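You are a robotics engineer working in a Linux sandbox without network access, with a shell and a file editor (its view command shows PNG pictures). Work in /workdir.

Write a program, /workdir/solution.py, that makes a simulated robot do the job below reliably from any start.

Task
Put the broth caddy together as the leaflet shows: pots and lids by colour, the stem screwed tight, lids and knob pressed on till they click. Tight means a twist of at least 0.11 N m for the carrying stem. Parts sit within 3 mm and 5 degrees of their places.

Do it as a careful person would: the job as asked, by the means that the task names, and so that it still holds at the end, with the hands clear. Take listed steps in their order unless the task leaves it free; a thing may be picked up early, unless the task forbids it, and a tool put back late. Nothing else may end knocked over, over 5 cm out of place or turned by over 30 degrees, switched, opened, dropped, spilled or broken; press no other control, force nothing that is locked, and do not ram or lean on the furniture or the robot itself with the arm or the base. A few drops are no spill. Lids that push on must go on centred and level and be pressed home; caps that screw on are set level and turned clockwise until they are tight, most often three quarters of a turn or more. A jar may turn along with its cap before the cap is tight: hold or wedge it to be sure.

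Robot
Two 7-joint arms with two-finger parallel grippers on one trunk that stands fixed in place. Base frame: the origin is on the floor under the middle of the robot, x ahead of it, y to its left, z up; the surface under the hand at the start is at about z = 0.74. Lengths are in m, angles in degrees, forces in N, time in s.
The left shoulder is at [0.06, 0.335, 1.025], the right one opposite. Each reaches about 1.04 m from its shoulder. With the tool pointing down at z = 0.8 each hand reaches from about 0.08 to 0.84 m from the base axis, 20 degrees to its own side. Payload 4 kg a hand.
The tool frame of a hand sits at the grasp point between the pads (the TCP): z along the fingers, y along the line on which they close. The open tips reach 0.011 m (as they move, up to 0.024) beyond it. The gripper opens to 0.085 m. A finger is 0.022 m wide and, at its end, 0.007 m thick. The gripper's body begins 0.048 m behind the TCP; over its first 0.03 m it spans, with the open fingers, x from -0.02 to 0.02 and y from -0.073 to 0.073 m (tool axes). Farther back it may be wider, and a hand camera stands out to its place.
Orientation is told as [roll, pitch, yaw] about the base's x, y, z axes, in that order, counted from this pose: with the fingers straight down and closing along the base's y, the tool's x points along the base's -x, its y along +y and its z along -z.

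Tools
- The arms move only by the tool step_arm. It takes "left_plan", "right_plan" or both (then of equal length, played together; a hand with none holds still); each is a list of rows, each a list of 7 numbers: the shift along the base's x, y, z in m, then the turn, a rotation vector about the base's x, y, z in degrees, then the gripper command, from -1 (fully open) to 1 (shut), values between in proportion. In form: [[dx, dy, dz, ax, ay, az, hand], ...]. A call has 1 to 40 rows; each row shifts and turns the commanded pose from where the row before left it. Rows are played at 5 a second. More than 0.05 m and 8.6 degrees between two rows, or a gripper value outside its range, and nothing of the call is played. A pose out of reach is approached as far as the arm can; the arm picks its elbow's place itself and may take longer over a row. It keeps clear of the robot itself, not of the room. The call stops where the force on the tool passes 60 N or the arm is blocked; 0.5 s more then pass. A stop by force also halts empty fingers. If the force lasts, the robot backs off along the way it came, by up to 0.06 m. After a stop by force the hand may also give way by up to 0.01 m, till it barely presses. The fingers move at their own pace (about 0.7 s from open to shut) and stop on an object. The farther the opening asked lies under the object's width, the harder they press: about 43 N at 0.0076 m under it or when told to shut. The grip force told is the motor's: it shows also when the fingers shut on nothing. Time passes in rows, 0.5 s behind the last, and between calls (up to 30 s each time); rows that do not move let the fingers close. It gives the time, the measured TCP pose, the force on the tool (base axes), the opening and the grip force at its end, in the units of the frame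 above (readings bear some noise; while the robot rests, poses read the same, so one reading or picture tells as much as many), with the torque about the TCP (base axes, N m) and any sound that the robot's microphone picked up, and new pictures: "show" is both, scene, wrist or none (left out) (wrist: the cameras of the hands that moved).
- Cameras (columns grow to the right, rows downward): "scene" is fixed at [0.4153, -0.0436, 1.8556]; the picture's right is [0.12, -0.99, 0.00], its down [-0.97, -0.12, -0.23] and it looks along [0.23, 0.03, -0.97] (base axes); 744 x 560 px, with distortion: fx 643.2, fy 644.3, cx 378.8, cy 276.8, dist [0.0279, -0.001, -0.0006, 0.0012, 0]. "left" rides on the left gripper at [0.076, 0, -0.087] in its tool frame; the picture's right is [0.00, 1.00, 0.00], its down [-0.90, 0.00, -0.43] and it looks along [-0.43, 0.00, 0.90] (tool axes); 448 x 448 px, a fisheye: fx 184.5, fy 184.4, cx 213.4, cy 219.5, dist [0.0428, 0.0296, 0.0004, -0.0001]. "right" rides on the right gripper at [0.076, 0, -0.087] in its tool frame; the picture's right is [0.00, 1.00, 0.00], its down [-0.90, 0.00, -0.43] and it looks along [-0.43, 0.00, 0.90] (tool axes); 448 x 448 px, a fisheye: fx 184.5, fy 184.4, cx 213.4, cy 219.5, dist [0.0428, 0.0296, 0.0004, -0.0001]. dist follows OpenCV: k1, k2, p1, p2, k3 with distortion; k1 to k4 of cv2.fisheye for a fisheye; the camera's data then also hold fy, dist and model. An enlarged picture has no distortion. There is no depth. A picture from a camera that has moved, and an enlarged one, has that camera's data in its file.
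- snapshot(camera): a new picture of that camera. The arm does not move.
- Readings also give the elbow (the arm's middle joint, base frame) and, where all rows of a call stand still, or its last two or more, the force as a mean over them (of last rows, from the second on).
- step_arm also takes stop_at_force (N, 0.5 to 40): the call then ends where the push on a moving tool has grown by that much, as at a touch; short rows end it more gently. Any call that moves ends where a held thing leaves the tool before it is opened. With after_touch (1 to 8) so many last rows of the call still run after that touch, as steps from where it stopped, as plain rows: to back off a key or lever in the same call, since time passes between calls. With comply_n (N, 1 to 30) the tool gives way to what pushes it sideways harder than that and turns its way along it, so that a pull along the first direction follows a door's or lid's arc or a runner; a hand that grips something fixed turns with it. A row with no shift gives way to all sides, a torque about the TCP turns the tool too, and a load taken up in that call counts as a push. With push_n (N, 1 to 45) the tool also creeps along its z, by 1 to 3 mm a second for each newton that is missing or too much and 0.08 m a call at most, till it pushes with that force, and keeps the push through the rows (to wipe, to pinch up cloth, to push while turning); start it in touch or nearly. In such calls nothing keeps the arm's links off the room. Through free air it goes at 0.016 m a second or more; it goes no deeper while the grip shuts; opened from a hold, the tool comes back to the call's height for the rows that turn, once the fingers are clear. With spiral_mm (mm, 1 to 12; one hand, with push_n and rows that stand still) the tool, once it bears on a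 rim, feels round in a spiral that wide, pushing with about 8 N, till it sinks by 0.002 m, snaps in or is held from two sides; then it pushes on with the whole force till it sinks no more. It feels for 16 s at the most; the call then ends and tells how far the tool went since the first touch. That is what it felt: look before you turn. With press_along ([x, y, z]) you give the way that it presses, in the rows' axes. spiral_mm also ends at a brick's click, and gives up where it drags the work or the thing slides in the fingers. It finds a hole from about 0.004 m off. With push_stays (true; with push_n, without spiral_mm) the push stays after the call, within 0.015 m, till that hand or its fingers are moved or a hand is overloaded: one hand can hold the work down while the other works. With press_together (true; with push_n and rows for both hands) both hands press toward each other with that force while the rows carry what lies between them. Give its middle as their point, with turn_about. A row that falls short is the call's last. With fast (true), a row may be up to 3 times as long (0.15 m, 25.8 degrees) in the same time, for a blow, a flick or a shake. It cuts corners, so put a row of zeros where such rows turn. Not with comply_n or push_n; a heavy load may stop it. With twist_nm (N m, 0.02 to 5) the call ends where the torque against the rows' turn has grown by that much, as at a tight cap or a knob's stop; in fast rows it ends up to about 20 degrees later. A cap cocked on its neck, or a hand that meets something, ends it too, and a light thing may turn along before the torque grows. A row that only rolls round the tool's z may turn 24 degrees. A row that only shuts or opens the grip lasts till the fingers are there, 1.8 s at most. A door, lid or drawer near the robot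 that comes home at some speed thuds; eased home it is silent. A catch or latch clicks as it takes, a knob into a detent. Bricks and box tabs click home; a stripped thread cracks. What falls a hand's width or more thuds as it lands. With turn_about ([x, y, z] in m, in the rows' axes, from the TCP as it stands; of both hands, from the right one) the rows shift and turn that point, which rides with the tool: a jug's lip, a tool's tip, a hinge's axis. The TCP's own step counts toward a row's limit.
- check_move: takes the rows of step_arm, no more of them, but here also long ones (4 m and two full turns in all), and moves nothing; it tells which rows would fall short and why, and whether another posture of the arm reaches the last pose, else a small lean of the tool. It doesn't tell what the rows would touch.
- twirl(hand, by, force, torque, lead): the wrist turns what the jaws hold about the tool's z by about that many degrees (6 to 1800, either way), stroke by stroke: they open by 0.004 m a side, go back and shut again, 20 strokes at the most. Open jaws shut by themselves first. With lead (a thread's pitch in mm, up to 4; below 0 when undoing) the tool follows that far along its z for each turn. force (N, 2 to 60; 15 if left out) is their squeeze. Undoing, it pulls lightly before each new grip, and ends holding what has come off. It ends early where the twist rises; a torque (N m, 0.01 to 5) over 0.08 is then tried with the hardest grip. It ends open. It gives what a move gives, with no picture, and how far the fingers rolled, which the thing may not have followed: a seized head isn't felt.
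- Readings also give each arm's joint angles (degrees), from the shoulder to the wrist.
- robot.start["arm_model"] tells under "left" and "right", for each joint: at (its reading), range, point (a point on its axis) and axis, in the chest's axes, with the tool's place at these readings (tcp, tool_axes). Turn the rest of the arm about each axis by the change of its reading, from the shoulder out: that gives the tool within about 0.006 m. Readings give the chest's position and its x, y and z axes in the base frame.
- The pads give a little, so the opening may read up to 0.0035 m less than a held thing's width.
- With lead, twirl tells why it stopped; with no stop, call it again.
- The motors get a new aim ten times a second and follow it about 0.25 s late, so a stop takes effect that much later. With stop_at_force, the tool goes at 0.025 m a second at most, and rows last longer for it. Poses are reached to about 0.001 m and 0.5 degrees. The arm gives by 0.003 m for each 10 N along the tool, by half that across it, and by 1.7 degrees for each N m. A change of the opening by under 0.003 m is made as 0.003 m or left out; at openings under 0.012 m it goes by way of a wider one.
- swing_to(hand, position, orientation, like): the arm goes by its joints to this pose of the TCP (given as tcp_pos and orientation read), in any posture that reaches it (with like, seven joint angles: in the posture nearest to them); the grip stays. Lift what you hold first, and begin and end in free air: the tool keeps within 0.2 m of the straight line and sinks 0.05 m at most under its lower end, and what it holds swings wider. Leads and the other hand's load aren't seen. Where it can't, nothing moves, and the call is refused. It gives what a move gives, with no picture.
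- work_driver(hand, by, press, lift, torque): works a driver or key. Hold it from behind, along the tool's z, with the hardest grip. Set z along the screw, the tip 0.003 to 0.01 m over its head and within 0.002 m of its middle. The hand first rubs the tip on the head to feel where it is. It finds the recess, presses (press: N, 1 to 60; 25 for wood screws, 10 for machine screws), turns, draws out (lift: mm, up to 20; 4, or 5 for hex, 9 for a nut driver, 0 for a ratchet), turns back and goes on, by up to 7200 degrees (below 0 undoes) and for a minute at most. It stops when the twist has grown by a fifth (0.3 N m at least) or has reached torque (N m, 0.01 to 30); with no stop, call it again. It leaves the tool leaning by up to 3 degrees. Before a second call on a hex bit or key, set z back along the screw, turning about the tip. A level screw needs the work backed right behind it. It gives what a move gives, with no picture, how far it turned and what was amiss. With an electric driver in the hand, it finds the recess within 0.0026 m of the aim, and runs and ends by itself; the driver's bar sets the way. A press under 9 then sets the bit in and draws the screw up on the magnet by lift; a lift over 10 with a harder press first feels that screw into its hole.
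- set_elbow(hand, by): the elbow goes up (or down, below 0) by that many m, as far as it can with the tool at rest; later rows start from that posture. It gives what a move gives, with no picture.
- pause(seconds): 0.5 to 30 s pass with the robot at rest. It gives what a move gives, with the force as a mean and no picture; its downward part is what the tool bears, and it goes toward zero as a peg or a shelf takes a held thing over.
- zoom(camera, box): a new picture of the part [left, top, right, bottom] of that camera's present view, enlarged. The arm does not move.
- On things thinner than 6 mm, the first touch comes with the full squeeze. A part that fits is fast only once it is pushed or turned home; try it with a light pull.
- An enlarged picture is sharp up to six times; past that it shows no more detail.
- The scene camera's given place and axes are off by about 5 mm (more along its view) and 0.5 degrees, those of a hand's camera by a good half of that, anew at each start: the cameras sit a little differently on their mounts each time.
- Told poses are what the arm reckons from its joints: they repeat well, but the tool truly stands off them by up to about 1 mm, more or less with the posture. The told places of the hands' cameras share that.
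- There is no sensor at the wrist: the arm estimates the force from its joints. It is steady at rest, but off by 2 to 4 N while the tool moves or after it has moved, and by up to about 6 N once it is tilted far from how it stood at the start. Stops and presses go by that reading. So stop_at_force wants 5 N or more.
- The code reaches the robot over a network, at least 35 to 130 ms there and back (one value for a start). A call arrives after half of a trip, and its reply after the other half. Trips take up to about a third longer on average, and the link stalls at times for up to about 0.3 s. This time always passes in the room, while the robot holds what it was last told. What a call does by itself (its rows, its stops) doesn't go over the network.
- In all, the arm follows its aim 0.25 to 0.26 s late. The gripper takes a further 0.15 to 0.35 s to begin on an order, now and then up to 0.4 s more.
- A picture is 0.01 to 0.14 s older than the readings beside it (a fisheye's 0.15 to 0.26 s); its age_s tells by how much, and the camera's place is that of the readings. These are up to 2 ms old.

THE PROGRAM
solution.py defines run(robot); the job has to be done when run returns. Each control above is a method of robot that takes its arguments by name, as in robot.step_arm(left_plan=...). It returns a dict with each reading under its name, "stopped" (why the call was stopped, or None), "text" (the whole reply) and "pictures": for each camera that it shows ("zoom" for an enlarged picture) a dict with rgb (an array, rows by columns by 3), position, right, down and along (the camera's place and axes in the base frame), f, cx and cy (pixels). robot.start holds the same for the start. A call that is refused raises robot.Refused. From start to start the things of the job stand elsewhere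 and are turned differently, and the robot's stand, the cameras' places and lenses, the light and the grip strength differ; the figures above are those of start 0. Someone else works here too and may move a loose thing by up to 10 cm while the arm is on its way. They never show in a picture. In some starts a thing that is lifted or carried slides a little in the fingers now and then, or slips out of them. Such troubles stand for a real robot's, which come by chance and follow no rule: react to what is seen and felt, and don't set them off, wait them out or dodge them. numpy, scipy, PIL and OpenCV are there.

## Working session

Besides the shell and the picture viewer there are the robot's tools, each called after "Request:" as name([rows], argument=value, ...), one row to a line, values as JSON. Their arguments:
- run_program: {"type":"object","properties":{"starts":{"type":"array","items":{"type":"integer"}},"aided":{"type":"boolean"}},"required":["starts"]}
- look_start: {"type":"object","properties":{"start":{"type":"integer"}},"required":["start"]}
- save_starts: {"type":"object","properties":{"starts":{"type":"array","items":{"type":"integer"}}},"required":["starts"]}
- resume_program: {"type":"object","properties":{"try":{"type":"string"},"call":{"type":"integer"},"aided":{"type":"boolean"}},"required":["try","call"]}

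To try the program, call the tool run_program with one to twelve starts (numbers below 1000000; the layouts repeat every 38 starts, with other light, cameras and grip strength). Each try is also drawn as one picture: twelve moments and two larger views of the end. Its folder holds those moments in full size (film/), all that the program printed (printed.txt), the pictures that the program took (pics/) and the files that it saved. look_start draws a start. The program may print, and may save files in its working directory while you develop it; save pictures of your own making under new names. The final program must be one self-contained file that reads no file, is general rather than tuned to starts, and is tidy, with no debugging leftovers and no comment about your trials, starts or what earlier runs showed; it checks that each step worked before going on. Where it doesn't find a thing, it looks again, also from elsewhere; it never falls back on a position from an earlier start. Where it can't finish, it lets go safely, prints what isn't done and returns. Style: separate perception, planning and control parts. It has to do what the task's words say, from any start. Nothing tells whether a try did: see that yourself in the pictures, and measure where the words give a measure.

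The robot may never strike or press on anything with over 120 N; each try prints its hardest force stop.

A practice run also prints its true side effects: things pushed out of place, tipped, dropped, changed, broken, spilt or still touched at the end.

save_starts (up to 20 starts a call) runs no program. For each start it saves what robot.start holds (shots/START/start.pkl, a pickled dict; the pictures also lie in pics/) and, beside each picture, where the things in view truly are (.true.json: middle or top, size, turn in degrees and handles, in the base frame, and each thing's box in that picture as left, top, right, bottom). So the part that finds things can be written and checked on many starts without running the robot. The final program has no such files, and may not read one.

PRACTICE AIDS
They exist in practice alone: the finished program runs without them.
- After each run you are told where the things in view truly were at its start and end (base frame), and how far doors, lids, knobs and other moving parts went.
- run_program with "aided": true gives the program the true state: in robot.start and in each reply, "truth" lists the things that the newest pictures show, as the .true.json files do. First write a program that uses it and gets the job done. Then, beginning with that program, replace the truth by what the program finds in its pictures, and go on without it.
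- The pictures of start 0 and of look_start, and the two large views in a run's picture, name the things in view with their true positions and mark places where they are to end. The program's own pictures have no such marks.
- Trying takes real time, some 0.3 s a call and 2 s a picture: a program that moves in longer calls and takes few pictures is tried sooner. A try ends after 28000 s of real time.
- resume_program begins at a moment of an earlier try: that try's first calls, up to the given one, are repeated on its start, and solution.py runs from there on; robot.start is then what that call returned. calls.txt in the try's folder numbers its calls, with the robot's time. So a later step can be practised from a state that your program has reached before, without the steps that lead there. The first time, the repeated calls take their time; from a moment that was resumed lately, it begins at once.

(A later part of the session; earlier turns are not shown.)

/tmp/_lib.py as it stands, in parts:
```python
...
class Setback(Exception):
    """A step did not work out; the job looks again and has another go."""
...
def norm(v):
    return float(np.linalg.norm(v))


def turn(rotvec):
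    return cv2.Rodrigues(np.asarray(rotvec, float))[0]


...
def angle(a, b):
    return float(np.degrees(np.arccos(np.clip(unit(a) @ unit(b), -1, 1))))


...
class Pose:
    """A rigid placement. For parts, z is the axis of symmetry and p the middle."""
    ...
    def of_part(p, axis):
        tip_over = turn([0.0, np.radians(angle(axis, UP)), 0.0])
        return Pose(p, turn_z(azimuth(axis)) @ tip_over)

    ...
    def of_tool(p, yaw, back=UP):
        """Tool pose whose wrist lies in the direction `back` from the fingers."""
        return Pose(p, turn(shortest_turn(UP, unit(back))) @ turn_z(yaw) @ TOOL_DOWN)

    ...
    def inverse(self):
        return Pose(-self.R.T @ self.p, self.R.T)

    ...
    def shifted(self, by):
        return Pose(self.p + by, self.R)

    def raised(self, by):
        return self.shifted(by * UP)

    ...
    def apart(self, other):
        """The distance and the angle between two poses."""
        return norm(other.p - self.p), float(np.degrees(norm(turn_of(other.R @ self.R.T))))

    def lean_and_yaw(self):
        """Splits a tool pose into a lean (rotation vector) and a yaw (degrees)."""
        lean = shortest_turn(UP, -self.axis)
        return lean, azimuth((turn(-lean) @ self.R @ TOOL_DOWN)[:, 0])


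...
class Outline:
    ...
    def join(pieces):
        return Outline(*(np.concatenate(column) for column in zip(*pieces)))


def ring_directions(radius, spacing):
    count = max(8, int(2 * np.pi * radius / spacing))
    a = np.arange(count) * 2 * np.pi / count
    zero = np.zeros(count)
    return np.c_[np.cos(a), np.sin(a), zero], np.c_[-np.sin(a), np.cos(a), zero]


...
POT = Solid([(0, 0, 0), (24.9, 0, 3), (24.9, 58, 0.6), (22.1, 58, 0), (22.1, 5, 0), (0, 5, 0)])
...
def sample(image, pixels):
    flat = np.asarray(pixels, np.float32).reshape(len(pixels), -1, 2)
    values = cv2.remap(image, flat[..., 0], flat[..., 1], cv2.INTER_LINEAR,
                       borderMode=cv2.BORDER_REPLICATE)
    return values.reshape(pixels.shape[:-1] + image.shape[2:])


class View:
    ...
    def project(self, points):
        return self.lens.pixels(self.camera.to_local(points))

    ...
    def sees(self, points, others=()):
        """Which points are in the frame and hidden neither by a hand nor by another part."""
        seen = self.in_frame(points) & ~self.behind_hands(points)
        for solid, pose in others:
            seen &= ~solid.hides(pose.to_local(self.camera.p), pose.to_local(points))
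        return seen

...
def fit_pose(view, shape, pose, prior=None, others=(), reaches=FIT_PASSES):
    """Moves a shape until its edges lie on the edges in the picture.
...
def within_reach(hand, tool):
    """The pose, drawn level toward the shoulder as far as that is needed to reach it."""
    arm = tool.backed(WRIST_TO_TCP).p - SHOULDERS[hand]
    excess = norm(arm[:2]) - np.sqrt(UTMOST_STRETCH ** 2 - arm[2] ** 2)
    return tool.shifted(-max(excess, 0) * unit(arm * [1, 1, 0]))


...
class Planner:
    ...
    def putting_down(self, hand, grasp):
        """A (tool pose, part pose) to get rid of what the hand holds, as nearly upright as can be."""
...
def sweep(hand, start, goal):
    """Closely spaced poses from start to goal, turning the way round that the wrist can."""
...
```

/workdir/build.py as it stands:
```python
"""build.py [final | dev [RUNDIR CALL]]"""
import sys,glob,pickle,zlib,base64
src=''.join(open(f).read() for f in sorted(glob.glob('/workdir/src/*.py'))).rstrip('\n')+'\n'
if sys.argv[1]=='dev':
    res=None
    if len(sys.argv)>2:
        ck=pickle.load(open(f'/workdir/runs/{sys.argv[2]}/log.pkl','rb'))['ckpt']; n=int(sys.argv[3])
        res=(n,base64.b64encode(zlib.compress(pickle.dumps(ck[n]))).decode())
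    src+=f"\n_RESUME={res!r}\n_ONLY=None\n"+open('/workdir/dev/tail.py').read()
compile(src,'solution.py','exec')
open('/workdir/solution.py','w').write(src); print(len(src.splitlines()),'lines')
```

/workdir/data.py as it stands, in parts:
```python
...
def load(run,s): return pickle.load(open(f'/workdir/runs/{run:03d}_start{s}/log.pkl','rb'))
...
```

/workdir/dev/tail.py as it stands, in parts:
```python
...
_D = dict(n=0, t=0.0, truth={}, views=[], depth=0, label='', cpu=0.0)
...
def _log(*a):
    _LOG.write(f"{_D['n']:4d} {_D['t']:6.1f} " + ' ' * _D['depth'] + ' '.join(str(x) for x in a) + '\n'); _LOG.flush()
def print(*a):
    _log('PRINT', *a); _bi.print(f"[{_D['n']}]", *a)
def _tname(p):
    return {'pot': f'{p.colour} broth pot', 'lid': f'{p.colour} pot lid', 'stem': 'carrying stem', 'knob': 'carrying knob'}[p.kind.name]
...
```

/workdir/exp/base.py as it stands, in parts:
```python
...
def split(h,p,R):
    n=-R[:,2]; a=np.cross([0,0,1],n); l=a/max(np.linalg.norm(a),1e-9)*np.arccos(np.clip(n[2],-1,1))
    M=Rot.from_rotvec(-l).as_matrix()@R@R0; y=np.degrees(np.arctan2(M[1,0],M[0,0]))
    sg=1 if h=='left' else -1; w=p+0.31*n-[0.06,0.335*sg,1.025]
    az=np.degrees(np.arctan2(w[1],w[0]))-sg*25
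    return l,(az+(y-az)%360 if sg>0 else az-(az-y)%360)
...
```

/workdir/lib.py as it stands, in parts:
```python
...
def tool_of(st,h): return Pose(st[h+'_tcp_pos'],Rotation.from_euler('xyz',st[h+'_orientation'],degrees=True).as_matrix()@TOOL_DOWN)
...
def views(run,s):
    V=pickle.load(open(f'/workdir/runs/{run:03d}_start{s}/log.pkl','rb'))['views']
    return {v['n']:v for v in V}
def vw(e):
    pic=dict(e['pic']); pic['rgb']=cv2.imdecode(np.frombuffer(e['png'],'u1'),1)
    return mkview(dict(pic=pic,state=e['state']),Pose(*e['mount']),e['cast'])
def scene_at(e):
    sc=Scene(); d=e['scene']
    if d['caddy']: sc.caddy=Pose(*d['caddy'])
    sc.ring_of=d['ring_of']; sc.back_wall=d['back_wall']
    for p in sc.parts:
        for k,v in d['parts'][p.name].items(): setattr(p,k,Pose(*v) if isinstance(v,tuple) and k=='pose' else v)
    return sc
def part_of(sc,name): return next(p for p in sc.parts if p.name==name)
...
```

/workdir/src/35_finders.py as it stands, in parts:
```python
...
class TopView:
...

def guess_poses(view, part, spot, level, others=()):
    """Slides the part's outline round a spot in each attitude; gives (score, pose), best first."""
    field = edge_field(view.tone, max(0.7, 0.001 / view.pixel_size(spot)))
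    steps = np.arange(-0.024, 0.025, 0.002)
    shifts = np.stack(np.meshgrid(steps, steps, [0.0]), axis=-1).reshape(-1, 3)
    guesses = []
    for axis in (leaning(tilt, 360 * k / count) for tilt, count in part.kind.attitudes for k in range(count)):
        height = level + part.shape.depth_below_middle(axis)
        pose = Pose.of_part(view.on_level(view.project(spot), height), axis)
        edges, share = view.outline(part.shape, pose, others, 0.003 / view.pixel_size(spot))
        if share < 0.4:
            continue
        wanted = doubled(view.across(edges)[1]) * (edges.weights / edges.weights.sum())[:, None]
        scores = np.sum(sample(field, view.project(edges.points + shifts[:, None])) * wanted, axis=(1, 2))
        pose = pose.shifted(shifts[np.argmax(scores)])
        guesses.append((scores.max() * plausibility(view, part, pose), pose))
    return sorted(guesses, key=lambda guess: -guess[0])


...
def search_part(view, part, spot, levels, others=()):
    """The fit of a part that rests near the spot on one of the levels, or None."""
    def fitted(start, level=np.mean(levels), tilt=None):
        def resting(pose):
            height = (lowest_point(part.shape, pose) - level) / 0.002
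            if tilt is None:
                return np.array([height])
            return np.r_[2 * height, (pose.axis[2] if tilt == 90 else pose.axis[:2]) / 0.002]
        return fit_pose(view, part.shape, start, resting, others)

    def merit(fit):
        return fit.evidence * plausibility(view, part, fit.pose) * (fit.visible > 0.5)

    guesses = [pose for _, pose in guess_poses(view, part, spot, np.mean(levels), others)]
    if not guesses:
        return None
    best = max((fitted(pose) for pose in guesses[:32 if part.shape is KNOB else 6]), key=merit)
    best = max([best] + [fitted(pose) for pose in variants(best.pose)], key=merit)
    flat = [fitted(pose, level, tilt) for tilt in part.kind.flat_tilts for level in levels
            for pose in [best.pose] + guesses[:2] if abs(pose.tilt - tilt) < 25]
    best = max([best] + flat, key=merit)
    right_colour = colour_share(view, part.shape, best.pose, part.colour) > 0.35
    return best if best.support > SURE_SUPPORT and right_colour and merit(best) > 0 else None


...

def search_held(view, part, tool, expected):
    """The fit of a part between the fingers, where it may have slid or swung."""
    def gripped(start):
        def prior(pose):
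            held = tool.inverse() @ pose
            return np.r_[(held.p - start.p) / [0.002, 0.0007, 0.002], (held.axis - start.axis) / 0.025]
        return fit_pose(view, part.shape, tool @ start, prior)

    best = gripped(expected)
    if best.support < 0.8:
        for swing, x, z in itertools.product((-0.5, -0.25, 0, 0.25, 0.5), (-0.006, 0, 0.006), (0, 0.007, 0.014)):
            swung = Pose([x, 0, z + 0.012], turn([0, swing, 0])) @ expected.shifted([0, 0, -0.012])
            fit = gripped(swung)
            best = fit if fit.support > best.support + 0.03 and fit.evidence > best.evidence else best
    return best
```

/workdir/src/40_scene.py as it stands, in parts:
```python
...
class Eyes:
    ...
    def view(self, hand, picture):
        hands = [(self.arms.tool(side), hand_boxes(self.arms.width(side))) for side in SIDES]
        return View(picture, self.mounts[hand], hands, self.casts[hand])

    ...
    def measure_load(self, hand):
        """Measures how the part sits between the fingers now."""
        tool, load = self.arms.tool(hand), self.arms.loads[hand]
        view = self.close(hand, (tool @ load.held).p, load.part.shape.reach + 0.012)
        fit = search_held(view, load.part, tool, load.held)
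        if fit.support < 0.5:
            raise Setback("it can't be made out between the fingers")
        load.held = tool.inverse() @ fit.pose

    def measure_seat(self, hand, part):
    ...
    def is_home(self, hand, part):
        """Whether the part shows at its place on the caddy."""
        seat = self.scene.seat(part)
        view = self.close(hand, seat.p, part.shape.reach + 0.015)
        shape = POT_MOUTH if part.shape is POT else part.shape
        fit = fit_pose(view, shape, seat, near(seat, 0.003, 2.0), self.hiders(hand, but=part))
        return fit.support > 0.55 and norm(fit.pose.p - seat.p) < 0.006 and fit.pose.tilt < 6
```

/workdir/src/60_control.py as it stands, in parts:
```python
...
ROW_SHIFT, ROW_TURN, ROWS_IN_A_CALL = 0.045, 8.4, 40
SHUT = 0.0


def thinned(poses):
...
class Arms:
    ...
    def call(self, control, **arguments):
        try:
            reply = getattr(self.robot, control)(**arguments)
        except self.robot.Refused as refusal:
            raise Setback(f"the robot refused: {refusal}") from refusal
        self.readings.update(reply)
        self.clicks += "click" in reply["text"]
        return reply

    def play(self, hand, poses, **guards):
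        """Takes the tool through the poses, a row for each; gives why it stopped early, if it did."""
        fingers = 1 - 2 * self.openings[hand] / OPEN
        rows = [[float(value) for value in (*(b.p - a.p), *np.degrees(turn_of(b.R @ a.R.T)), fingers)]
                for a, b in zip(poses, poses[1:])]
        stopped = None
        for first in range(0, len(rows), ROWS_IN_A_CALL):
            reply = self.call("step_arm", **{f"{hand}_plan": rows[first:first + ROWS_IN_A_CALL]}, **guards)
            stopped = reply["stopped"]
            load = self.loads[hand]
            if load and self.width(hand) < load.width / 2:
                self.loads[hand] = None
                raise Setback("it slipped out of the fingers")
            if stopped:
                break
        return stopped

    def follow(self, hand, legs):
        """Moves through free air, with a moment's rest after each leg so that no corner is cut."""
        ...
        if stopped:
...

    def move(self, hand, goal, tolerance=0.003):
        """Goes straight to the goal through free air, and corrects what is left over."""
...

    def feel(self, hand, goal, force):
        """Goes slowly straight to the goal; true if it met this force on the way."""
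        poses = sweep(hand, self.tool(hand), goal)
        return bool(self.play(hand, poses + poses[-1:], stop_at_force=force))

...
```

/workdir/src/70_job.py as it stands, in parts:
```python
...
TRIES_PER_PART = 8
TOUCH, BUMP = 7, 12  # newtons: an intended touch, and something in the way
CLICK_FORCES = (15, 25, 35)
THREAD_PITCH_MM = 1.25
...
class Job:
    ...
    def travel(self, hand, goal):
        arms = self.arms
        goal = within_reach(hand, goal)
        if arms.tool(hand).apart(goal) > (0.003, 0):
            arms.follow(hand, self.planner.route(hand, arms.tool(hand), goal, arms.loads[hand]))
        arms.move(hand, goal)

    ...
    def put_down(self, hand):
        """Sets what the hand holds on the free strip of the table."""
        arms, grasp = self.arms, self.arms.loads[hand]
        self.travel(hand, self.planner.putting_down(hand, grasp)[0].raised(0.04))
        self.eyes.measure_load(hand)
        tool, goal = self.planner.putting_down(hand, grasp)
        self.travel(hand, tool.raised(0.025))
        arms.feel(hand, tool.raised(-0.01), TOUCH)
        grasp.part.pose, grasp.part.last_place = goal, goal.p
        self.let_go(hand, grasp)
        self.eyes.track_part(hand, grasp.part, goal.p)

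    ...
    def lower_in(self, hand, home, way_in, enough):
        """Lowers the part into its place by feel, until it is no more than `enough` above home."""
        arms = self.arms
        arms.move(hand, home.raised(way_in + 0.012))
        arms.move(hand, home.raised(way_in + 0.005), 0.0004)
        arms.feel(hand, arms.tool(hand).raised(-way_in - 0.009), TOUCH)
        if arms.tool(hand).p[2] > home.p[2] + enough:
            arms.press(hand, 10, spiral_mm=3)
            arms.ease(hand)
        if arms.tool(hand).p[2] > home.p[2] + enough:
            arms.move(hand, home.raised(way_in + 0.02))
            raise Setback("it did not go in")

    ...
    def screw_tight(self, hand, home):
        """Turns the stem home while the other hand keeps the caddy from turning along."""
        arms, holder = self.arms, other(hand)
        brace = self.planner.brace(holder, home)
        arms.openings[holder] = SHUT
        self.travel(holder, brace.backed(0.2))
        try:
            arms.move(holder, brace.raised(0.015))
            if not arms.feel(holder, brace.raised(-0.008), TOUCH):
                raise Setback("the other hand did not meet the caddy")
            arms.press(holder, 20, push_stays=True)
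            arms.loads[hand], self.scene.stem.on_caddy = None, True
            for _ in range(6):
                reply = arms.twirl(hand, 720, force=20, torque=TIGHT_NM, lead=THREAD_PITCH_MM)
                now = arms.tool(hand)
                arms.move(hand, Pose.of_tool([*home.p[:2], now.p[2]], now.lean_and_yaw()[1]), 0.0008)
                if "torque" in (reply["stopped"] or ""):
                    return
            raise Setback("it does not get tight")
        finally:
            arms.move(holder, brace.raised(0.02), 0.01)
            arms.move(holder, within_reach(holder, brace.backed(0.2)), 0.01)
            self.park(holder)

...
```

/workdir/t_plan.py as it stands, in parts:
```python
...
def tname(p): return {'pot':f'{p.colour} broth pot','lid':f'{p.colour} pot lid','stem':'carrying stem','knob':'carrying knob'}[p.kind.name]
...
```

```bash
cd /workdir && python - <<'E'
def sub(f,a,b,n=1):
    s=open('src/'+f).read(); assert s.count(a)>=1,(f,a); open('src/'+f,'w').write(s.replace(a,b) if n==0 else s.replace(a,b,n))
sub('60_control.py','''self.clicks += "click" in reply["text"]''','''sounds = " ".join(line for line in reply["text"].splitlines() if line.startswith("heard"))
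        self.clicks += "snap" in sounds or "click" in sounds''')
sub('60_control.py','''SHUT = 0.0
''','''SHUT = 0.0
TOUCH, BUMP = 7, 12  # newtons: an intended touch, and something in the way
''')
sub('70_job.py','''TOUCH, BUMP = 7, 12  # newtons: an intended touch, and something in the way
''','')
sub('60_control.py','''        if stopped:
            raise Setback(f"the arm was stopped on its way: {stopped}")
''','''        if stopped or norm(self.readings[f"{hand}_ft_force"]) > 1.3 * BUMP:
            self.play(hand, sweep(hand, self.tool(hand), within_reach(hand, self.tool(hand).raised(0.05))))
            raise Setback("the hand met something on its way")
''')
sub('60_control.py','''    def feel(self''','''    def line_up(self, hand, goal):
        """Brings the tool exactly over the goal, at its present height."""
        for _ in range(3):
            above = Pose([*goal.p[:2], self.tool(hand).p[2]], goal.R)
            distance, turning = self.tool(hand).apart(above)
            if distance > 0.00035 or turning > 0.7:
                self.follow(hand, [sweep(hand, self.tool(hand), above)])

    def feel(self''')
sub('70_job.py','''        arms.move(hand, home.raised(way_in + 0.012))
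        arms.move(hand, home.raised(way_in + 0.005), 0.0004)
        arms.feel(hand, arms.tool(hand).raised(-way_in - 0.009), TOUCH)
''','''        arms.move(hand, home.raised(way_in + 0.018))
        arms.move(hand, home.raised(way_in + 0.007))
        arms.line_up(hand, home)
        arms.feel(hand, arms.tool(hand).raised(home.p[2] - 0.004 - arms.tool(hand).p[2]), TOUCH)
''')
sub('70_job.py','''arms.move(hand, Pose.of_tool([*home.p[:2], now.p[2]], now.lean_and_yaw()[1]), 0.0008)''','''arms.line_up(hand, Pose.of_tool(home.p, now.lean_and_yaw()[1]))''')
sub('70_job.py','''        self.travel(hand, self.planner.putting_down(hand, grasp)[0].raised(0.04))
        self.eyes.measure_load(hand)
        tool, goal = self.planner.putting_down(hand, grasp)
        self.travel(hand, tool.raised(0.025))
''','''        self.travel(hand, self.planner.putting_down(hand, grasp)[0].raised(0.06))
        self.eyes.measure_load(hand)
        tool, goal = self.planner.putting_down(hand, grasp)
        self.travel(hand, tool.raised(0.06))
''')
sub('70_job.py','''            eyes.measure_load(hand)
            home''','''            if not eyes.measure_load(hand):
                raise Setback("it can't be made out between the fingers")
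            home''')
sub('70_job.py','''        if arms.tool(hand).apart(goal) > (0.003, 0):
''','''        distance, turning = arms.tool(hand).apart(goal)
        if distance > 0.003 or turning > 1.5:
''')
sub('70_job.py','CLICK_FORCES = (15, 25, 35)','CLICK_FORCES = (14, 24, 32, 40)')
sub('40_scene.py','''        if fit.support < 0.5:
            raise Setback("it can't be made out between the fingers")
        load.held = tool.inverse() @ fit.pose
''','''        if fit.support > 0.5:
            load.held = tool.inverse() @ fit.pose
        return fit.support > 0.5
''')
sub('40_scene.py','''        return fit.support > 0.55 and''','''        shows = fit.support > 0.4 and not end_for_end(view, fit.pose) if part.shape is POT else fit.support > 0.55
        return shows and''')
sub('35_finders.py','''def guess_poses(''','''def end_for_end(view, pot):
    """Whether a pot is the other way round: a mouth is darker than its rim, a bottom is not."""
    way = np.sign((view.camera.p - pot.p) @ pot.axis)
    end = pot.p + way * pot.axis * POT.height / 2
    tones = []
    for radii in ((0.006, 0.012, 0.016, 0.019), (0.0235,)):
        points = end + np.concatenate([r * ring_directions(1.0, 0.15)[0] for r in radii]) @ pot.R.T
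        points = points[view.sees(points)]
        if len(points) < 10 or angle(view.camera.p - end, way * pot.axis) > 78:
            return False
        tones.append(np.median(sample(view.smooth, view.project(points)).sum(axis=1)))
    return (tones[0] < 0.68 * tones[1]) != (way > 0)


def guess_poses(''')
sub('35_finders.py','''    best = max([best] + flat, key=merit)
''','''    best = max([best] + flat, key=merit)
    if part.shape is POT and end_for_end(view, best.pose):
        best = fitted(Pose.of_part(best.pose.p, -best.pose.axis))
''')
s=open('src/35_finders.py').read()
s=s[:s.index('def search_held')]+'''def search_held(view, part, tool, expected):
    """The fit of a part between the fingers, where it may have slid or swung."""
    def gripped(start, slack):
        def prior(pose):
            held = tool.inverse() @ pose
            return np.r_[(held.p - start.p) / [0.002 * slack, 0.0007, 0.002 * slack],
                         (held.axis - start.axis) / [0.025 * slack, 0.025, 0.025 * slack]]
        return fit_pose(view, part.shape, tool @ start, prior)

    best = gripped(expected, 1)
    if best.support < 0.8:
        for swing, x, z in itertools.product((-0.5, -0.25, 0, 0.25, 0.5), (-0.006, 0, 0.006), (0, 0.007, 0.014)):
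            swung = Pose([x, 0, z + 0.012], turn([0, swing, 0])) @ expected.shifted([0, 0, -0.012])
            fit = gripped(swung, 4)
            best = fit if fit.support > best.support + 0.03 and fit.evidence > best.evidence else best
    if part.shape is POT and end_for_end(view, best.pose):
        best = gripped(tool.inverse() @ Pose.of_part(best.pose.p, -best.pose.axis), 1)
    return best


'''
open('src/35_finders.py','w').write(s)
E
cat > t_held.py <<'E'
from lib import *
from t_plan import tname
for a in sys.argv[1:]:
    r,s=a.split(':')[:2]; V=views(int(r),int(s)); ns=a.split(':')[2:]
    for n,e in V.items():
        if e['label']!='measure_load' or ns and str(n) not in ns[0].split(','): continue
        v=vw(e); sc=scene_at(e); name,held,w=e['scene']['loads'][e['hand']]; p=part_of(sc,name); tool=tool_of(e['state'],e['hand'])
        f=search_held(v,p,tool,Pose(*held)); t=e['truth'].get(tname(p)); h=tool.inverse()@f.pose
        print(s,n,name,'held',h.p,h.axis,f'sup {f.support:.2f} tilt {f.pose.tilt:.1f}',t and (np.round((f.pose.p-t['centre'])*1e3,1),t['tilt']))
E
python t_held.py 10:21:147,190 10:32:214,296,65 10:2:73,170
```

```text
21 147 blue pot held [-0.0025  0.0007  0.0321] [ 0.1078 -0.0166 -0.994 ] sup 0.82 tilt 6.5 (array([ 0.9, -0.3, -0.3]), 7)
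21 190 yellow pot held [0.0013 0.0001 0.0258] [-0.1433 -0.0009 -0.9897] sup 0.76 tilt 0.7 (array([ 0. , -1.2, -1.6]), 0)
32 65 stem held [-0.0029 -0.0011  0.0193] [-0.0115  0.0034 -0.9999] sup 0.76 tilt 0.5 (array([-1.4, -0.2, -0.8]), 1)
32 214 red pot held [0.0084 0.0001 0.0279] [ 0.4894 -0.0011  0.8721] sup 0.89 tilt 179.2 (array([-0.5,  0.5,  0.4]), 179)
32 296 red pot held [0.0004 0.0008 0.0227] [ 0.     -0.0021  1.    ] sup 0.87 tilt 179.6 (array([-1.3,  1.4,  0.4]), 180)
2 73 stem held [0.0006 0.0012 0.018 ] [-0.0113 -0.0112 -0.9999] sup 0.64 tilt 1.0 (array([-0.1, -1.3, -0.8]), 0)
2 170 red pot held [0.0009 0.0005 0.0308] [-0.001   0.0008 -1.    ] sup 0.85 tilt 0.2 (array([ 1.1, -0.8,  0.3]), 0)
```

```bash
cd /workdir && python - <<'E'
s=open('dev/tail.py').read()
s=s.replace("""    _log('PRINT', *a); _bi.print(f"[{_D['n']}]", *a)""","""    _log('PRINT', *a)
    if a[0].startswith(('Not done', 'The caddy')): _bi.print(*a)""")
open('dev/tail.py','w').write(s)
E
python build.py dev
```

```text
1863 lines
```

Request:
run_program(starts=[0,1,3,13,16,27,28,31], aided=true)

```text
start 0: the program ran to its end; ended at 480 s after 204 calls; force stops 0; side effects: none; picture: runs/011_start0/film.png
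truly, at the start (base frame, m): broth caddy middle [0.669, -0.063, 0.759], turned 13.0 degrees; red broth pot middle [0.667, 0.123, 0.777], turned 101.0 degrees; yellow broth pot middle [0.537, 0.307, 0.777], turned -90.0 degrees; green broth pot middle [0.748, 0.365, 0.774], turned -18.0 degrees; blue broth pot middle [0.643, 0.358, 0.775], turned 178.0 degrees; white broth pot middle [0.546, 0.172, 0.777], turned 2.0 degrees; carrying stem middle [0.79, 0.14, 0.76], turned 57.0 degrees; carrying knob middle [0.773, -0.484, 0.756], turned 180.0 degrees; red pot lid middle [0.584, -0.462, 0.76], turned 39.0 degrees; yellow pot lid middle [0.737, -0.242, 0.76], turned -100.0 degrees; green pot lid middle [0.66, -0.272, 0.76], turned -90.0 degrees; blue pot lid middle [0.681, -0.374, 0.76], turned 162.0 degrees; white pot lid middle [0.563, -0.292, 0.76], turned -12.0 degrees; lid board middle [0.68, -0.332, 0.744], turned -90.0 degrees; pot board middle [0.68, 0.212, 0.744], turned -90.0 degrees
truly, at the end (base frame, m): broth caddy middle [0.67, -0.06, 0.759], turned 16.0 degrees; red broth pot middle [0.723, -0.102, 0.773], turned 48.0 degrees; yellow broth pot middle [0.726, -0.023, 0.773], turned 22.0 degrees; green broth pot middle [0.748, 0.365, 0.774], turned -18.0 degrees; blue broth pot middle [0.604, -0.057, 0.773], turned -159.0 degrees; white broth pot middle [0.647, -0.122, 0.773], turned 36.0 degrees; carrying stem middle [0.67, -0.06, 0.811], turned 125.0 degrees; carrying knob middle [0.773, -0.484, 0.756], turned 180.0 degrees; red pot lid middle [0.584, -0.462, 0.76], turned 39.0 degrees; yellow pot lid middle [0.737, -0.242, 0.76], turned -100.0 degrees; green pot lid middle [0.66, -0.272, 0.76], turned -90.0 degrees; blue pot lid middle [0.681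, -0.374, 0.76], turned 162.0 degrees; white pot lid middle [0.563, -0.292, 0.76], turned -12.0 degrees; broth cube pack middle [0.56, 0.66, 0.749], turned -6.0 degrees; lid board middle [0.68, -0.332, 0.744], turned -90.0 degrees; pot board middle [0.68, 0.212, 0.744], turned -90.0 degrees
truly, parts that move: brown mailer right inner wall turns from 90 (shut) to 0 (open) degrees: 0 at the start, 0 to 0 on the way, 0 at the end
Not done: green pot, white lid, blue lid, green lid, yellow lid, red lid, knob

start 1: the program ran to its end; ended at 661 s after 334 calls; force stops 0; side effects: none; picture: runs/011_start1/film.png
truly, at the start (base frame, m): broth caddy middle [0.564, -0.068, 0.759], turned -97.0 degrees; red broth pot middle [0.647, 0.128, 0.777], turned -63.0 degrees; yellow broth pot middle [0.531, 0.276, 0.777], turned 39.0 degrees; green broth pot middle [0.706, 0.208, 0.777], turned 6.0 degrees; blue broth pot middle [0.659, 0.354, 0.775], turned 72.0 degrees; white broth pot middle [0.461, 0.171, 0.777], turned 22.0 degrees; carrying stem middle [0.722, 0.119, 0.76], turned -163.0 degrees; carrying knob middle [0.777, -0.366, 0.76], turned 3.0 degrees; red pot lid middle [0.549, -0.354, 0.76], turned 59.0 degrees; yellow pot lid middle [0.74, -0.213, 0.76], turned -122.0 degrees; green pot lid middle [0.649, -0.276, 0.76], turned 38.0 degrees; blue pot lid middle [0.603, -0.445, 0.76], turned -14.0 degrees; white pot lid middle [0.526, -0.235, 0.76], turned 51.0 degrees; pot board middle [0.606, 0.212, 0.744], turned -95.0 degrees; lid board middle [0.624, -0.336, 0.744], turned -91.0 degrees
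truly, at the end (base frame, m): broth caddy middle [0.566, -0.069, 0.759], turned -99.0 degrees; red broth pot middle [0.507, -0.1, 0.773], turned 44.0 degrees; yellow broth pot middle [0.577, -0.135, 0.773], turned -10.0 degrees; green broth pot middle [0.633, -0.079, 0.773], turned 56.0 degrees; blue broth pot middle [0.596, -0.01, 0.773], turned 155.0 degrees; white broth pot middle [0.519, -0.022, 0.773], turned 25.0 degrees; carrying stem middle [0.566, -0.069, 0.811], turned -137.0 degrees; carrying knob middle [0.566, -0.069, 0.858], turned 6.0 degrees; red pot lid middle [0.507, -0.1, 0.808], turned 51.0 degrees; yellow pot lid middle [0.577, -0.135, 0.808], turned -114.0 degrees; green pot lid middle [0.633, -0.079, 0.808], turned 37.0 degrees; blue pot lid middle [0.596, -0.01, 0.808], turned -54.0 degrees; white pot lid middle [0.519, -0.022, 0.808], turned 49.0 degrees; lid board middle [0.624, -0.336, 0.744], turned -91.0 degrees; broth cube pack middle [0.51, 0.66, 0.749], turned -6.0 degrees; pot board middle [0.606, 0.212, 0.744], turned -95.0 degrees
truly, parts that move: brown mailer right inner wall turns from 90 (shut) to 0 (open) degrees: 0 at the start, 0 to 0 on the way, 0 at the end
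The caddy is put together.

start 3: the program ran to its end; ended at 619 s after 327 calls; force stops 0; side effects: none; picture: runs/011_start3/film.png
truly, at the start (base frame, m): broth caddy middle [0.632, -0.013, 0.759], turned -90.0 degrees; red broth pot middle [0.683, 0.165, 0.777], turned -163.0 degrees; yellow broth pot middle [0.523, 0.242, 0.777], turned -6.0 degrees; green broth pot middle [0.758, 0.268, 0.777], turned 47.0 degrees; blue broth pot middle [0.648, 0.285, 0.777], turned -25.0 degrees; white broth pot middle [0.567, 0.141, 0.777], turned -3.0 degrees; carrying stem middle [0.821, 0.137, 0.76], turned 137.0 degrees; carrying knob middle [0.807, -0.389, 0.76], turned -58.0 degrees; red pot lid middle [0.574, -0.412, 0.76], turned -59.0 degrees; yellow pot lid middle [0.756, -0.177, 0.76], turned 150.0 degrees; green pot lid middle [0.66, -0.222, 0.76], turned -90.0 degrees; blue pot lid middle [0.723, -0.427, 0.757], turned 116.0 degrees; white pot lid middle [0.549, -0.222, 0.76], turned 135.0 degrees; lid board middle [0.68, -0.282, 0.744], turned -90.0 degrees; pot board middle [0.68, 0.262, 0.744], turned -90.0 degrees
truly, at the end (base frame, m): broth caddy middle [0.641, -0.013, 0.759], turned -91.0 degrees; red broth pot middle [0.587, -0.051, 0.773], turned 126.0 degrees; yellow broth pot middle [0.66, -0.078, 0.773], turned 43.0 degrees; green broth pot middle [0.708, -0.015, 0.773], turned 94.0 degrees; blue broth pot middle [0.663, 0.05, 0.773], turned 74.0 degrees; white broth pot middle [0.588, 0.027, 0.773], turned 18.0 degrees; carrying stem middle [0.641, -0.013, 0.811], turned -124.0 degrees; carrying knob middle [0.641, -0.013, 0.858], turned -29.0 degrees; red pot lid middle [0.587, -0.051, 0.808], turned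 -45.0 degrees; yellow pot lid middle [0.66, -0.078, 0.808], turned 178.0 degrees; green pot lid middle [0.708, -0.015, 0.808], turned -112.0 degrees; blue pot lid middle [0.663, 0.05, 0.808], turned 144.0 degrees; white pot lid middle [0.588, 0.027, 0.808], turned 59.0 degrees; lid board middle [0.68, -0.282, 0.744], turned -90.0 degrees; pot board middle [0.68, 0.262, 0.744], turned -90.0 degrees; broth cube pack middle [0.56, 0.71, 0.749], turned -6.0 degrees
truly, parts that move: brown mailer right inner wall turns from 90 (shut) to 0 (open) degrees: 0 at the start, 0 to 0 on the way, 0 at the end
The caddy is put together.

start 13: the program ran to its end; ended at 496 s after 221 calls; force stops 0; side effects: none; picture: runs/011_start13/film.png
truly, at the start (base frame, m): broth caddy middle [0.611, 0.007, 0.759], turned -179.0 degrees; red broth pot middle [0.66, 0.202, 0.777], turned -90.0 degrees; yellow broth pot middle [0.592, 0.409, 0.775], turned -147.0 degrees; green broth pot middle [0.786, 0.273, 0.777], turned -23.0 degrees; blue broth pot middle [0.671, 0.284, 0.777], turned -176.0 degrees; white broth pot middle [0.556, 0.227, 0.777], turned 160.0 degrees; carrying stem middle [0.735, 0.071, 0.753], turned 51.0 degrees; carrying knob middle [0.783, -0.351, 0.76], turned -91.0 degrees; red pot lid middle [0.57, -0.342, 0.76], turned -90.0 degrees; yellow pot lid middle [0.774, -0.163, 0.76], turned 89.0 degrees; green pot lid middle [0.66, -0.222, 0.76], turned -90.0 degrees; blue pot lid middle [0.66, -0.37, 0.76], turned -21.0 degrees; white pot lid middle [0.573, -0.257, 0.76], turned 164.0 degrees; pot board middle [0.68, 0.262, 0.744], turned -90.0 degrees; lid board middle [0.68, -0.282, 0.744], turned -90.0 degrees
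truly, at the end (base frame, m): broth caddy middle [0.609, 0.009, 0.759], turned -177.0 degrees; red broth pot middle [0.567, 0.061, 0.773], turned -126.0 degrees; yellow broth pot middle [0.547, -0.015, 0.773], turned -128.0 degrees; green broth pot middle [0.786, 0.273, 0.777], turned -23.0 degrees; blue broth pot middle [0.674, -0.009, 0.773], turned 117.0 degrees; white broth pot middle [0.646, 0.064, 0.773], turned -152.0 degrees; carrying stem middle [0.609, 0.009, 0.811], turned -131.0 degrees; carrying knob middle [0.783, -0.351, 0.76], turned -91.0 degrees; red pot lid middle [0.57, -0.342, 0.76], turned -90.0 degrees; yellow pot lid middle [0.774, -0.163, 0.76], turned 89.0 degrees; green pot lid middle [0.66, -0.222, 0.76], turned -90.0 degrees; blue pot lid middle [0.66, -0.37, 0.76], turned -21.0 degrees; white pot lid middle [0.573, -0.257, 0.76], turned 164.0 degrees; lid board middle [0.68, -0.282, 0.744], turned -90.0 degrees; pot board middle [0.68, 0.262, 0.744], turned -90.0 degrees; broth cube pack middle [0.56, 0.71, 0.749], turned -6.0 degrees
truly, parts that move: brown mailer right inner wall turns from 90 (shut) to 0 (open) degrees: 0 at the start, 0 to 0 on the way, 0 at the end
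Not done: green pot, white lid, blue lid, green lid, yellow lid, red lid, knob

start 16: the program ran to its end; ended at 565 s after 257 calls; force stops 0; side effects: none; picture: runs/011_start16/film.png
truly, at the start (base frame, m): broth caddy middle [0.712, -0.01, 0.759], turned -7.0 degrees; red broth pot middle [0.662, 0.174, 0.777], turned -118.0 degrees; yellow broth pot middle [0.588, 0.395, 0.777], turned 165.0 degrees; green broth pot middle [0.768, 0.246, 0.777], turned 100.0 degrees; blue broth pot middle [0.647, 0.292, 0.777], turned 9.0 degrees; white broth pot middle [0.504, 0.18, 0.774], turned 3.0 degrees; carrying stem middle [0.742, 0.182, 0.76], turned -132.0 degrees; carrying knob middle [0.793, -0.372, 0.76], turned -161.0 degrees; red pot lid middle [0.538, -0.284, 0.76], turned -162.0 degrees; yellow pot lid middle [0.78, -0.229, 0.76], turned -86.0 degrees; green pot lid middle [0.66, -0.222, 0.76], turned -90.0 degrees; blue pot lid middle [0.698, -0.341, 0.76], turned -159.0 degrees; white pot lid middle [0.567, -0.185, 0.76], turned 128.0 degrees; pot board middle [0.68, 0.262, 0.744], turned -90.0 degrees; lid board middle [0.68, -0.282, 0.744], turned -90.0 degrees
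truly, at the end (base frame, m): broth caddy middle [0.665, 0.0, 0.759], turned -3.0 degrees; red broth pot middle [0.703, -0.056, 0.773], turned -153.0 degrees; yellow broth pot middle [0.73, 0.017, 0.773], turned -140.0 degrees; green broth pot middle [0.768, 0.246, 0.777], turned 100.0 degrees; blue broth pot middle [0.602, 0.023, 0.773], turned 66.0 degrees; white broth pot middle [0.624, -0.052, 0.773], turned -86.0 degrees; carrying stem middle [0.665, 0.0, 0.811], turned 61.0 degrees; carrying knob middle [0.793, -0.372, 0.76], turned -161.0 degrees; red pot lid middle [0.538, -0.284, 0.76], turned -162.0 degrees; yellow pot lid middle [0.78, -0.229, 0.76], turned -86.0 degrees; green pot lid middle [0.66, -0.222, 0.76], turned -90.0 degrees; blue pot lid middle [0.698, -0.341, 0.76], turned -159.0 degrees; white pot lid middle [0.567, -0.185, 0.76], turned 128.0 degrees; lid board middle [0.68, -0.282, 0.744], turned -90.0 degrees; pot board middle [0.68, 0.262, 0.744], turned -90.0 degrees; brown mailer right inner wall middle [0.407, 0.766, 0.741], turned to 0.0 degrees (shut 90.0, open 0.0)
truly, parts that move: brown mailer right inner wall turns from 90 (shut) to 0 (open) degrees: 0 at the start, 0 to 0 on the way, 0 at the end
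Not done: green pot, white lid, blue lid, green lid, yellow lid, red lid, knob

start 27: the program ran to its end; ended at 683 s after 364 calls; force stops 0; side effects: none; picture: runs/011_start27/film.png
truly, at the start (base frame, m): broth caddy middle [0.564, -0.063, 0.759], turned 3.0 degrees; red broth pot middle [0.649, 0.092, 0.777], turned -100.0 degrees; yellow broth pot middle [0.515, 0.227, 0.777], turned 72.0 degrees; green broth pot middle [0.672, 0.294, 0.777], turned -12.0 degrees; blue broth pot middle [0.591, 0.275, 0.777], turned 100.0 degrees; white broth pot middle [0.467, 0.155, 0.777], turned 0.0 degrees; carrying stem middle [0.718, 0.088, 0.76], turned -172.0 degrees; carrying knob middle [0.806, -0.362, 0.759], turned -88.0 degrees; red pot lid middle [0.526, -0.428, 0.76], turned -135.0 degrees; yellow pot lid middle [0.745, -0.2, 0.76], turned -10.0 degrees; green pot lid middle [0.653, -0.229, 0.76], turned 80.0 degrees; blue pot lid middle [0.614, -0.391, 0.76], turned 33.0 degrees; white pot lid middle [0.485, -0.291, 0.76], turned -103.0 degrees; pot board middle [0.621, 0.209, 0.744], turned -92.0 degrees; lid board middle [0.621, -0.325, 0.744], turned -89.0 degrees
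truly, at the end (base frame, m): broth caddy middle [0.566, -0.063, 0.759], turned 1.0 degrees; red broth pot middle [0.607, -0.117, 0.773], turned -131.0 degrees; yellow broth pot middle [0.629, -0.041, 0.773], turned 171.0 degrees; green broth pot middle [0.563, 0.004, 0.773], turned -82.0 degrees; blue broth pot middle [0.501, -0.043, 0.773], turned 155.0 degrees; white broth pot middle [0.528, -0.118, 0.773], turned -11.0 degrees; carrying stem middle [0.566, -0.063, 0.811], turned -131.0 degrees; carrying knob middle [0.566, -0.063, 0.858], turned 64.0 degrees; red pot lid middle [0.607, -0.117, 0.808], turned -175.0 degrees; yellow pot lid middle [0.629, -0.041, 0.808], turned -6.0 degrees; green pot lid middle [0.563, 0.004, 0.808], turned 90.0 degrees; blue pot lid middle [0.501, -0.043, 0.808], turned -18.0 degrees; white pot lid middle [0.528, -0.118, 0.808], turned -83.0 degrees; lid board middle [0.621, -0.325, 0.744], turned -89.0 degrees; broth cube pack middle [0.51, 0.66, 0.749], turned -6.0 degrees; pot board middle [0.621, 0.209, 0.744], turned -92.0 degrees
truly, parts that move: brown mailer right inner wall turns from 90 (shut) to 0 (open) degrees: 0 at the start, 0 to 0 on the way, 0 at the end
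The caddy is put together.

start 28: the program ran to its end; ended at 660 s after 347 calls; force stops 0; side effects: none; picture: runs/011_start28/film.png
truly, at the start (base frame, m): broth caddy middle [0.56, -0.071, 0.759], turned -92.0 degrees; red broth pot middle [0.61, 0.152, 0.777], turned -90.0 degrees; yellow broth pot middle [0.473, 0.312, 0.777], turned -50.0 degrees; green broth pot middle [0.728, 0.322, 0.777], turned 174.0 degrees; blue broth pot middle [0.561, 0.326, 0.777], turned 1.0 degrees; white broth pot middle [0.458, 0.123, 0.774], turned -20.0 degrees; carrying stem middle [0.699, 0.091, 0.76], turned -152.0 degrees; carrying knob middle [0.779, -0.315, 0.76], turned -49.0 degrees; red pot lid middle [0.537, -0.471, 0.759], turned -128.0 degrees; yellow pot lid middle [0.7, -0.272, 0.76], turned -90.0 degrees; green pot lid middle [0.61, -0.261, 0.76], turned 159.0 degrees; blue pot lid middle [0.666, -0.462, 0.76], turned -40.0 degrees; white pot lid middle [0.488, -0.282, 0.76], turned 124.0 degrees; pot board middle [0.63, 0.212, 0.744], turned -90.0 degrees; lid board middle [0.63, -0.332, 0.744], turned -90.0 degrees
truly, at the end (base frame, m): broth caddy middle [0.559, -0.072, 0.759], turned -94.0 degrees; red broth pot middle [0.503, -0.107, 0.773], turned 62.0 degrees; yellow broth pot middle [0.575, -0.137, 0.773], turned 55.0 degrees; green broth pot middle [0.626, -0.076, 0.773], turned 100.0 degrees; blue broth pot middle [0.584, -0.01, 0.773], turned 99.0 degrees; white broth pot middle [0.508, -0.029, 0.773], turned -52.0 degrees; carrying stem middle [0.559, -0.072, 0.811], turned -143.0 degrees; carrying knob middle [0.559, -0.072, 0.858], turned -50.0 degrees; red pot lid middle [0.503, -0.107, 0.808],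 turned -115.0 degrees; yellow pot lid middle [0.575, -0.137, 0.808], turned -71.0 degrees; green pot lid middle [0.626, -0.076, 0.808], turned 159.0 degrees; blue pot lid middle [0.584, -0.01, 0.808], turned -7.0 degrees; white pot lid middle [0.508, -0.029, 0.808], turned 57.0 degrees; lid board middle [0.63, -0.332, 0.744], turned -90.0 degrees; pot board middle [0.63, 0.212, 0.744], turned -90.0 degrees
The caddy is put together.

start 31: the program ran to its end; ended at 641 s after 330 calls; force stops 0; side effects: none; picture: runs/011_start31/film.png
truly, at the start (base frame, m): broth caddy middle [0.649, -0.013, 0.759], turned -5.0 degrees; red broth pot middle [0.657, 0.146, 0.777], turned 29.0 degrees; yellow broth pot middle [0.452, 0.32, 0.774], turned -179.0 degrees; green broth pot middle [0.696, 0.391, 0.777], turned -44.0 degrees; blue broth pot middle [0.577, 0.341, 0.777], turned -46.0 degrees; white broth pot middle [0.509, 0.238, 0.777], turned -120.0 degrees; carrying stem middle [0.726, 0.185, 0.76], turned 120.0 degrees; carrying knob middle [0.727, -0.434, 0.756], turned -22.0 degrees; red pot lid middle [0.483, -0.425, 0.758], turned 79.0 degrees; yellow pot lid middle [0.693, -0.198, 0.76], turned 52.0 degrees; green pot lid middle [0.61, -0.222, 0.76], turned -90.0 degrees; blue pot lid middle [0.536, -0.314, 0.76], turned 110.0 degrees; white pot lid middle [0.502, -0.205, 0.76], turned 75.0 degrees; lid board middle [0.63, -0.282, 0.744], turned -90.0 degrees; pot board middle [0.63, 0.262, 0.744], turned -90.0 degrees
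truly, at the end (base frame, m): broth caddy middle [0.65, -0.007, 0.759], turned -11.0 degrees; red broth pot middle [0.679, -0.067, 0.773], turned -43.0 degrees; yellow broth pot middle [0.716, 0.001, 0.773], turned 5.0 degrees; green broth pot middle [0.662, 0.059, 0.773], turned 53.0 degrees; blue broth pot middle [0.591, 0.026, 0.773], turned -8.0 degrees; white broth pot middle [0.601, -0.052, 0.773], turned -147.0 degrees; carrying stem middle [0.65, -0.007, 0.811], turned -17.0 degrees; carrying knob middle [0.65, -0.007, 0.858], turned -98.0 degrees; red pot lid middle [0.679, -0.067, 0.808], turned 126.0 degrees; yellow pot lid middle [0.716, 0.001, 0.808], turned 39.0 degrees; green pot lid middle [0.662, 0.059, 0.808], turned -14.0 degrees; blue pot lid middle [0.591, 0.026, 0.808], turned 48.0 degrees; white pot lid middle [0.601, -0.052, 0.808], turned 73.0 degrees; lid board middle [0.63, -0.282, 0.744], turned -90.0 degrees; pot board middle [0.63, 0.262, 0.744], turned -90.0 degrees; broth cube pack middle [0.51, 0.71, 0.749], turned -6.0 degrees
The caddy is put together.
```

```bash
cd /workdir && cat > summ.py <<'E'
import sys,glob,re,collections
for d in sorted(glob.glob(f'/workdir/runs/{int(sys.argv[1]):03d}_start*'),key=lambda d:int(d.split('start')[1])):
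    try: L=open(d+'/log.txt').read().splitlines()
    except Exception: print(d,'no log'); continue
    print('==',d.split('/')[-1], 'spirals',sum('spiral_mm' in l for l in L), 'snaps',[ (re.search(r"push_n': (\d+)",l) or [0,'feel'])[1] for l in L if 'heard: snap' in l], 'other sounds',[(l.split()[0],l.split('heard:')[1][:20]) for l in L if 'heard' in l and 'heard: snap' not in l])
    prev=None;k=0
    for l in L:
        if ' PRINT ' in l or 'Traceback' in l or 'REFUSED' in l or 'Error' in l:
            m=l.split('PRINT')[-1][:110]
            if m!=prev: print('   ',l.split()[0],m)
            prev=m
E
python summ.py 11; grep -E "green pot" runs/011_start0/log.txt | cut -c1-220 | head -8; grep -E "green pot" runs/011_start13/log.txt | cut -c1-220 | head -5
```

```text
== 011_start0 spirals 0 snaps [] other sounds []
    134  green pot: it is no longer where it was
    204  Not done: green pot, white lid, blue lid, green lid, yellow lid, red lid, knob
== 011_start1 spirals 0 snaps ['24', '24', '24', '24', '24', '24'] other sounds []
    141  green pot: it is no longer where it was
    334  The caddy is put together.
== 011_start3 spirals 0 snaps ['24', '24', '24', '24', '24', '24'] other sounds []
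    136  green pot: it is no longer where it was
    327  The caddy is put together.
== 011_start13 spirals 0 snaps [] other sounds []
    60  stem: it slipped out of the fingers
    148  green pot: it is no longer where it was
    221  Not done: green pot, white lid, blue lid, green lid, yellow lid, red lid, knob
== 011_start16 spirals 0 snaps [] other sounds []
    92  stem: the other hand did not meet the caddy
    141  white pot: it is no longer where it was
    185  green pot: it is no longer where it was
    257  Not done: green pot, white lid, blue lid, green lid, yellow lid, red lid, knob
== 011_start27 spirals 0 snaps ['24', '24', '24', '24', '24', '24'] other sounds []
    364  The caddy is put together.
== 011_start28 spirals 0 snaps ['24', '24', '24', '24', '24', '24'] other sounds []
    113  white pot: it is no longer where it was
    347  The caddy is put together.
== 011_start31 spirals 0 snaps ['24', '24', '24', '24', '24', '24'] other sounds []
    330  The caddy is put together.
  11   23.7 > find_parts ['stem', 'white pot', 'blue pot', 'green pot', 'yellow pot', 'red pot']
  14   23.7  < track_part green pot [0.7474 0.3653 0.7742] tilt 13.1@91 ERR [-0.6  0.3  0.2] truetilt 13 yaw -18.0 sup 0.90 vis 0.90 cpu 1.1
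 132  370.0 ==== advance green pot
 132  370.0 > approach ['green pot']
 132  370.0  < transfer green pot left held [0.     0.     0.0242] slant 0 pick [0.7473 0.3707 0.7977] lean 13 yaw 131 place [0.6515 0.0046 0.7972] lean 0 yaw 74 goal None cost 0.4 cpu 0.0
 134  374.4  < track_part green pot None TRUE [0.748, 0.365, 0.774] sup 0.40 vis 1.00 cpu 0.9
 134  374.4 PRINT green pot: it is no longer where it was
 134  374.4 ==== advance green pot
  11   22.6 > find_parts ['stem', 'white pot', 'blue pot', 'green pot', 'yellow pot', 'red pot']
  14   22.6  < track_part green pot [0.7858 0.274  0.7768] tilt 0.3@-51 ERR [-0.2  1.  -0.2] truetilt 0 yaw -23.0 sup 0.93 vis 1.00 cpu 0.9
 146  378.8 ==== advance green pot
 146  378.8 > approach ['green pot']
 146  378.8  < transfer green pot left held [-0.0025  0.      0.024 ] slant 8 pick [0.7854 0.2744 0.8009] lean 7 yaw 140 place [ 0.6121 -0.0568  0.7971] lean 8 yaw 87 goal None cost 0.5 cpu 0.1
```

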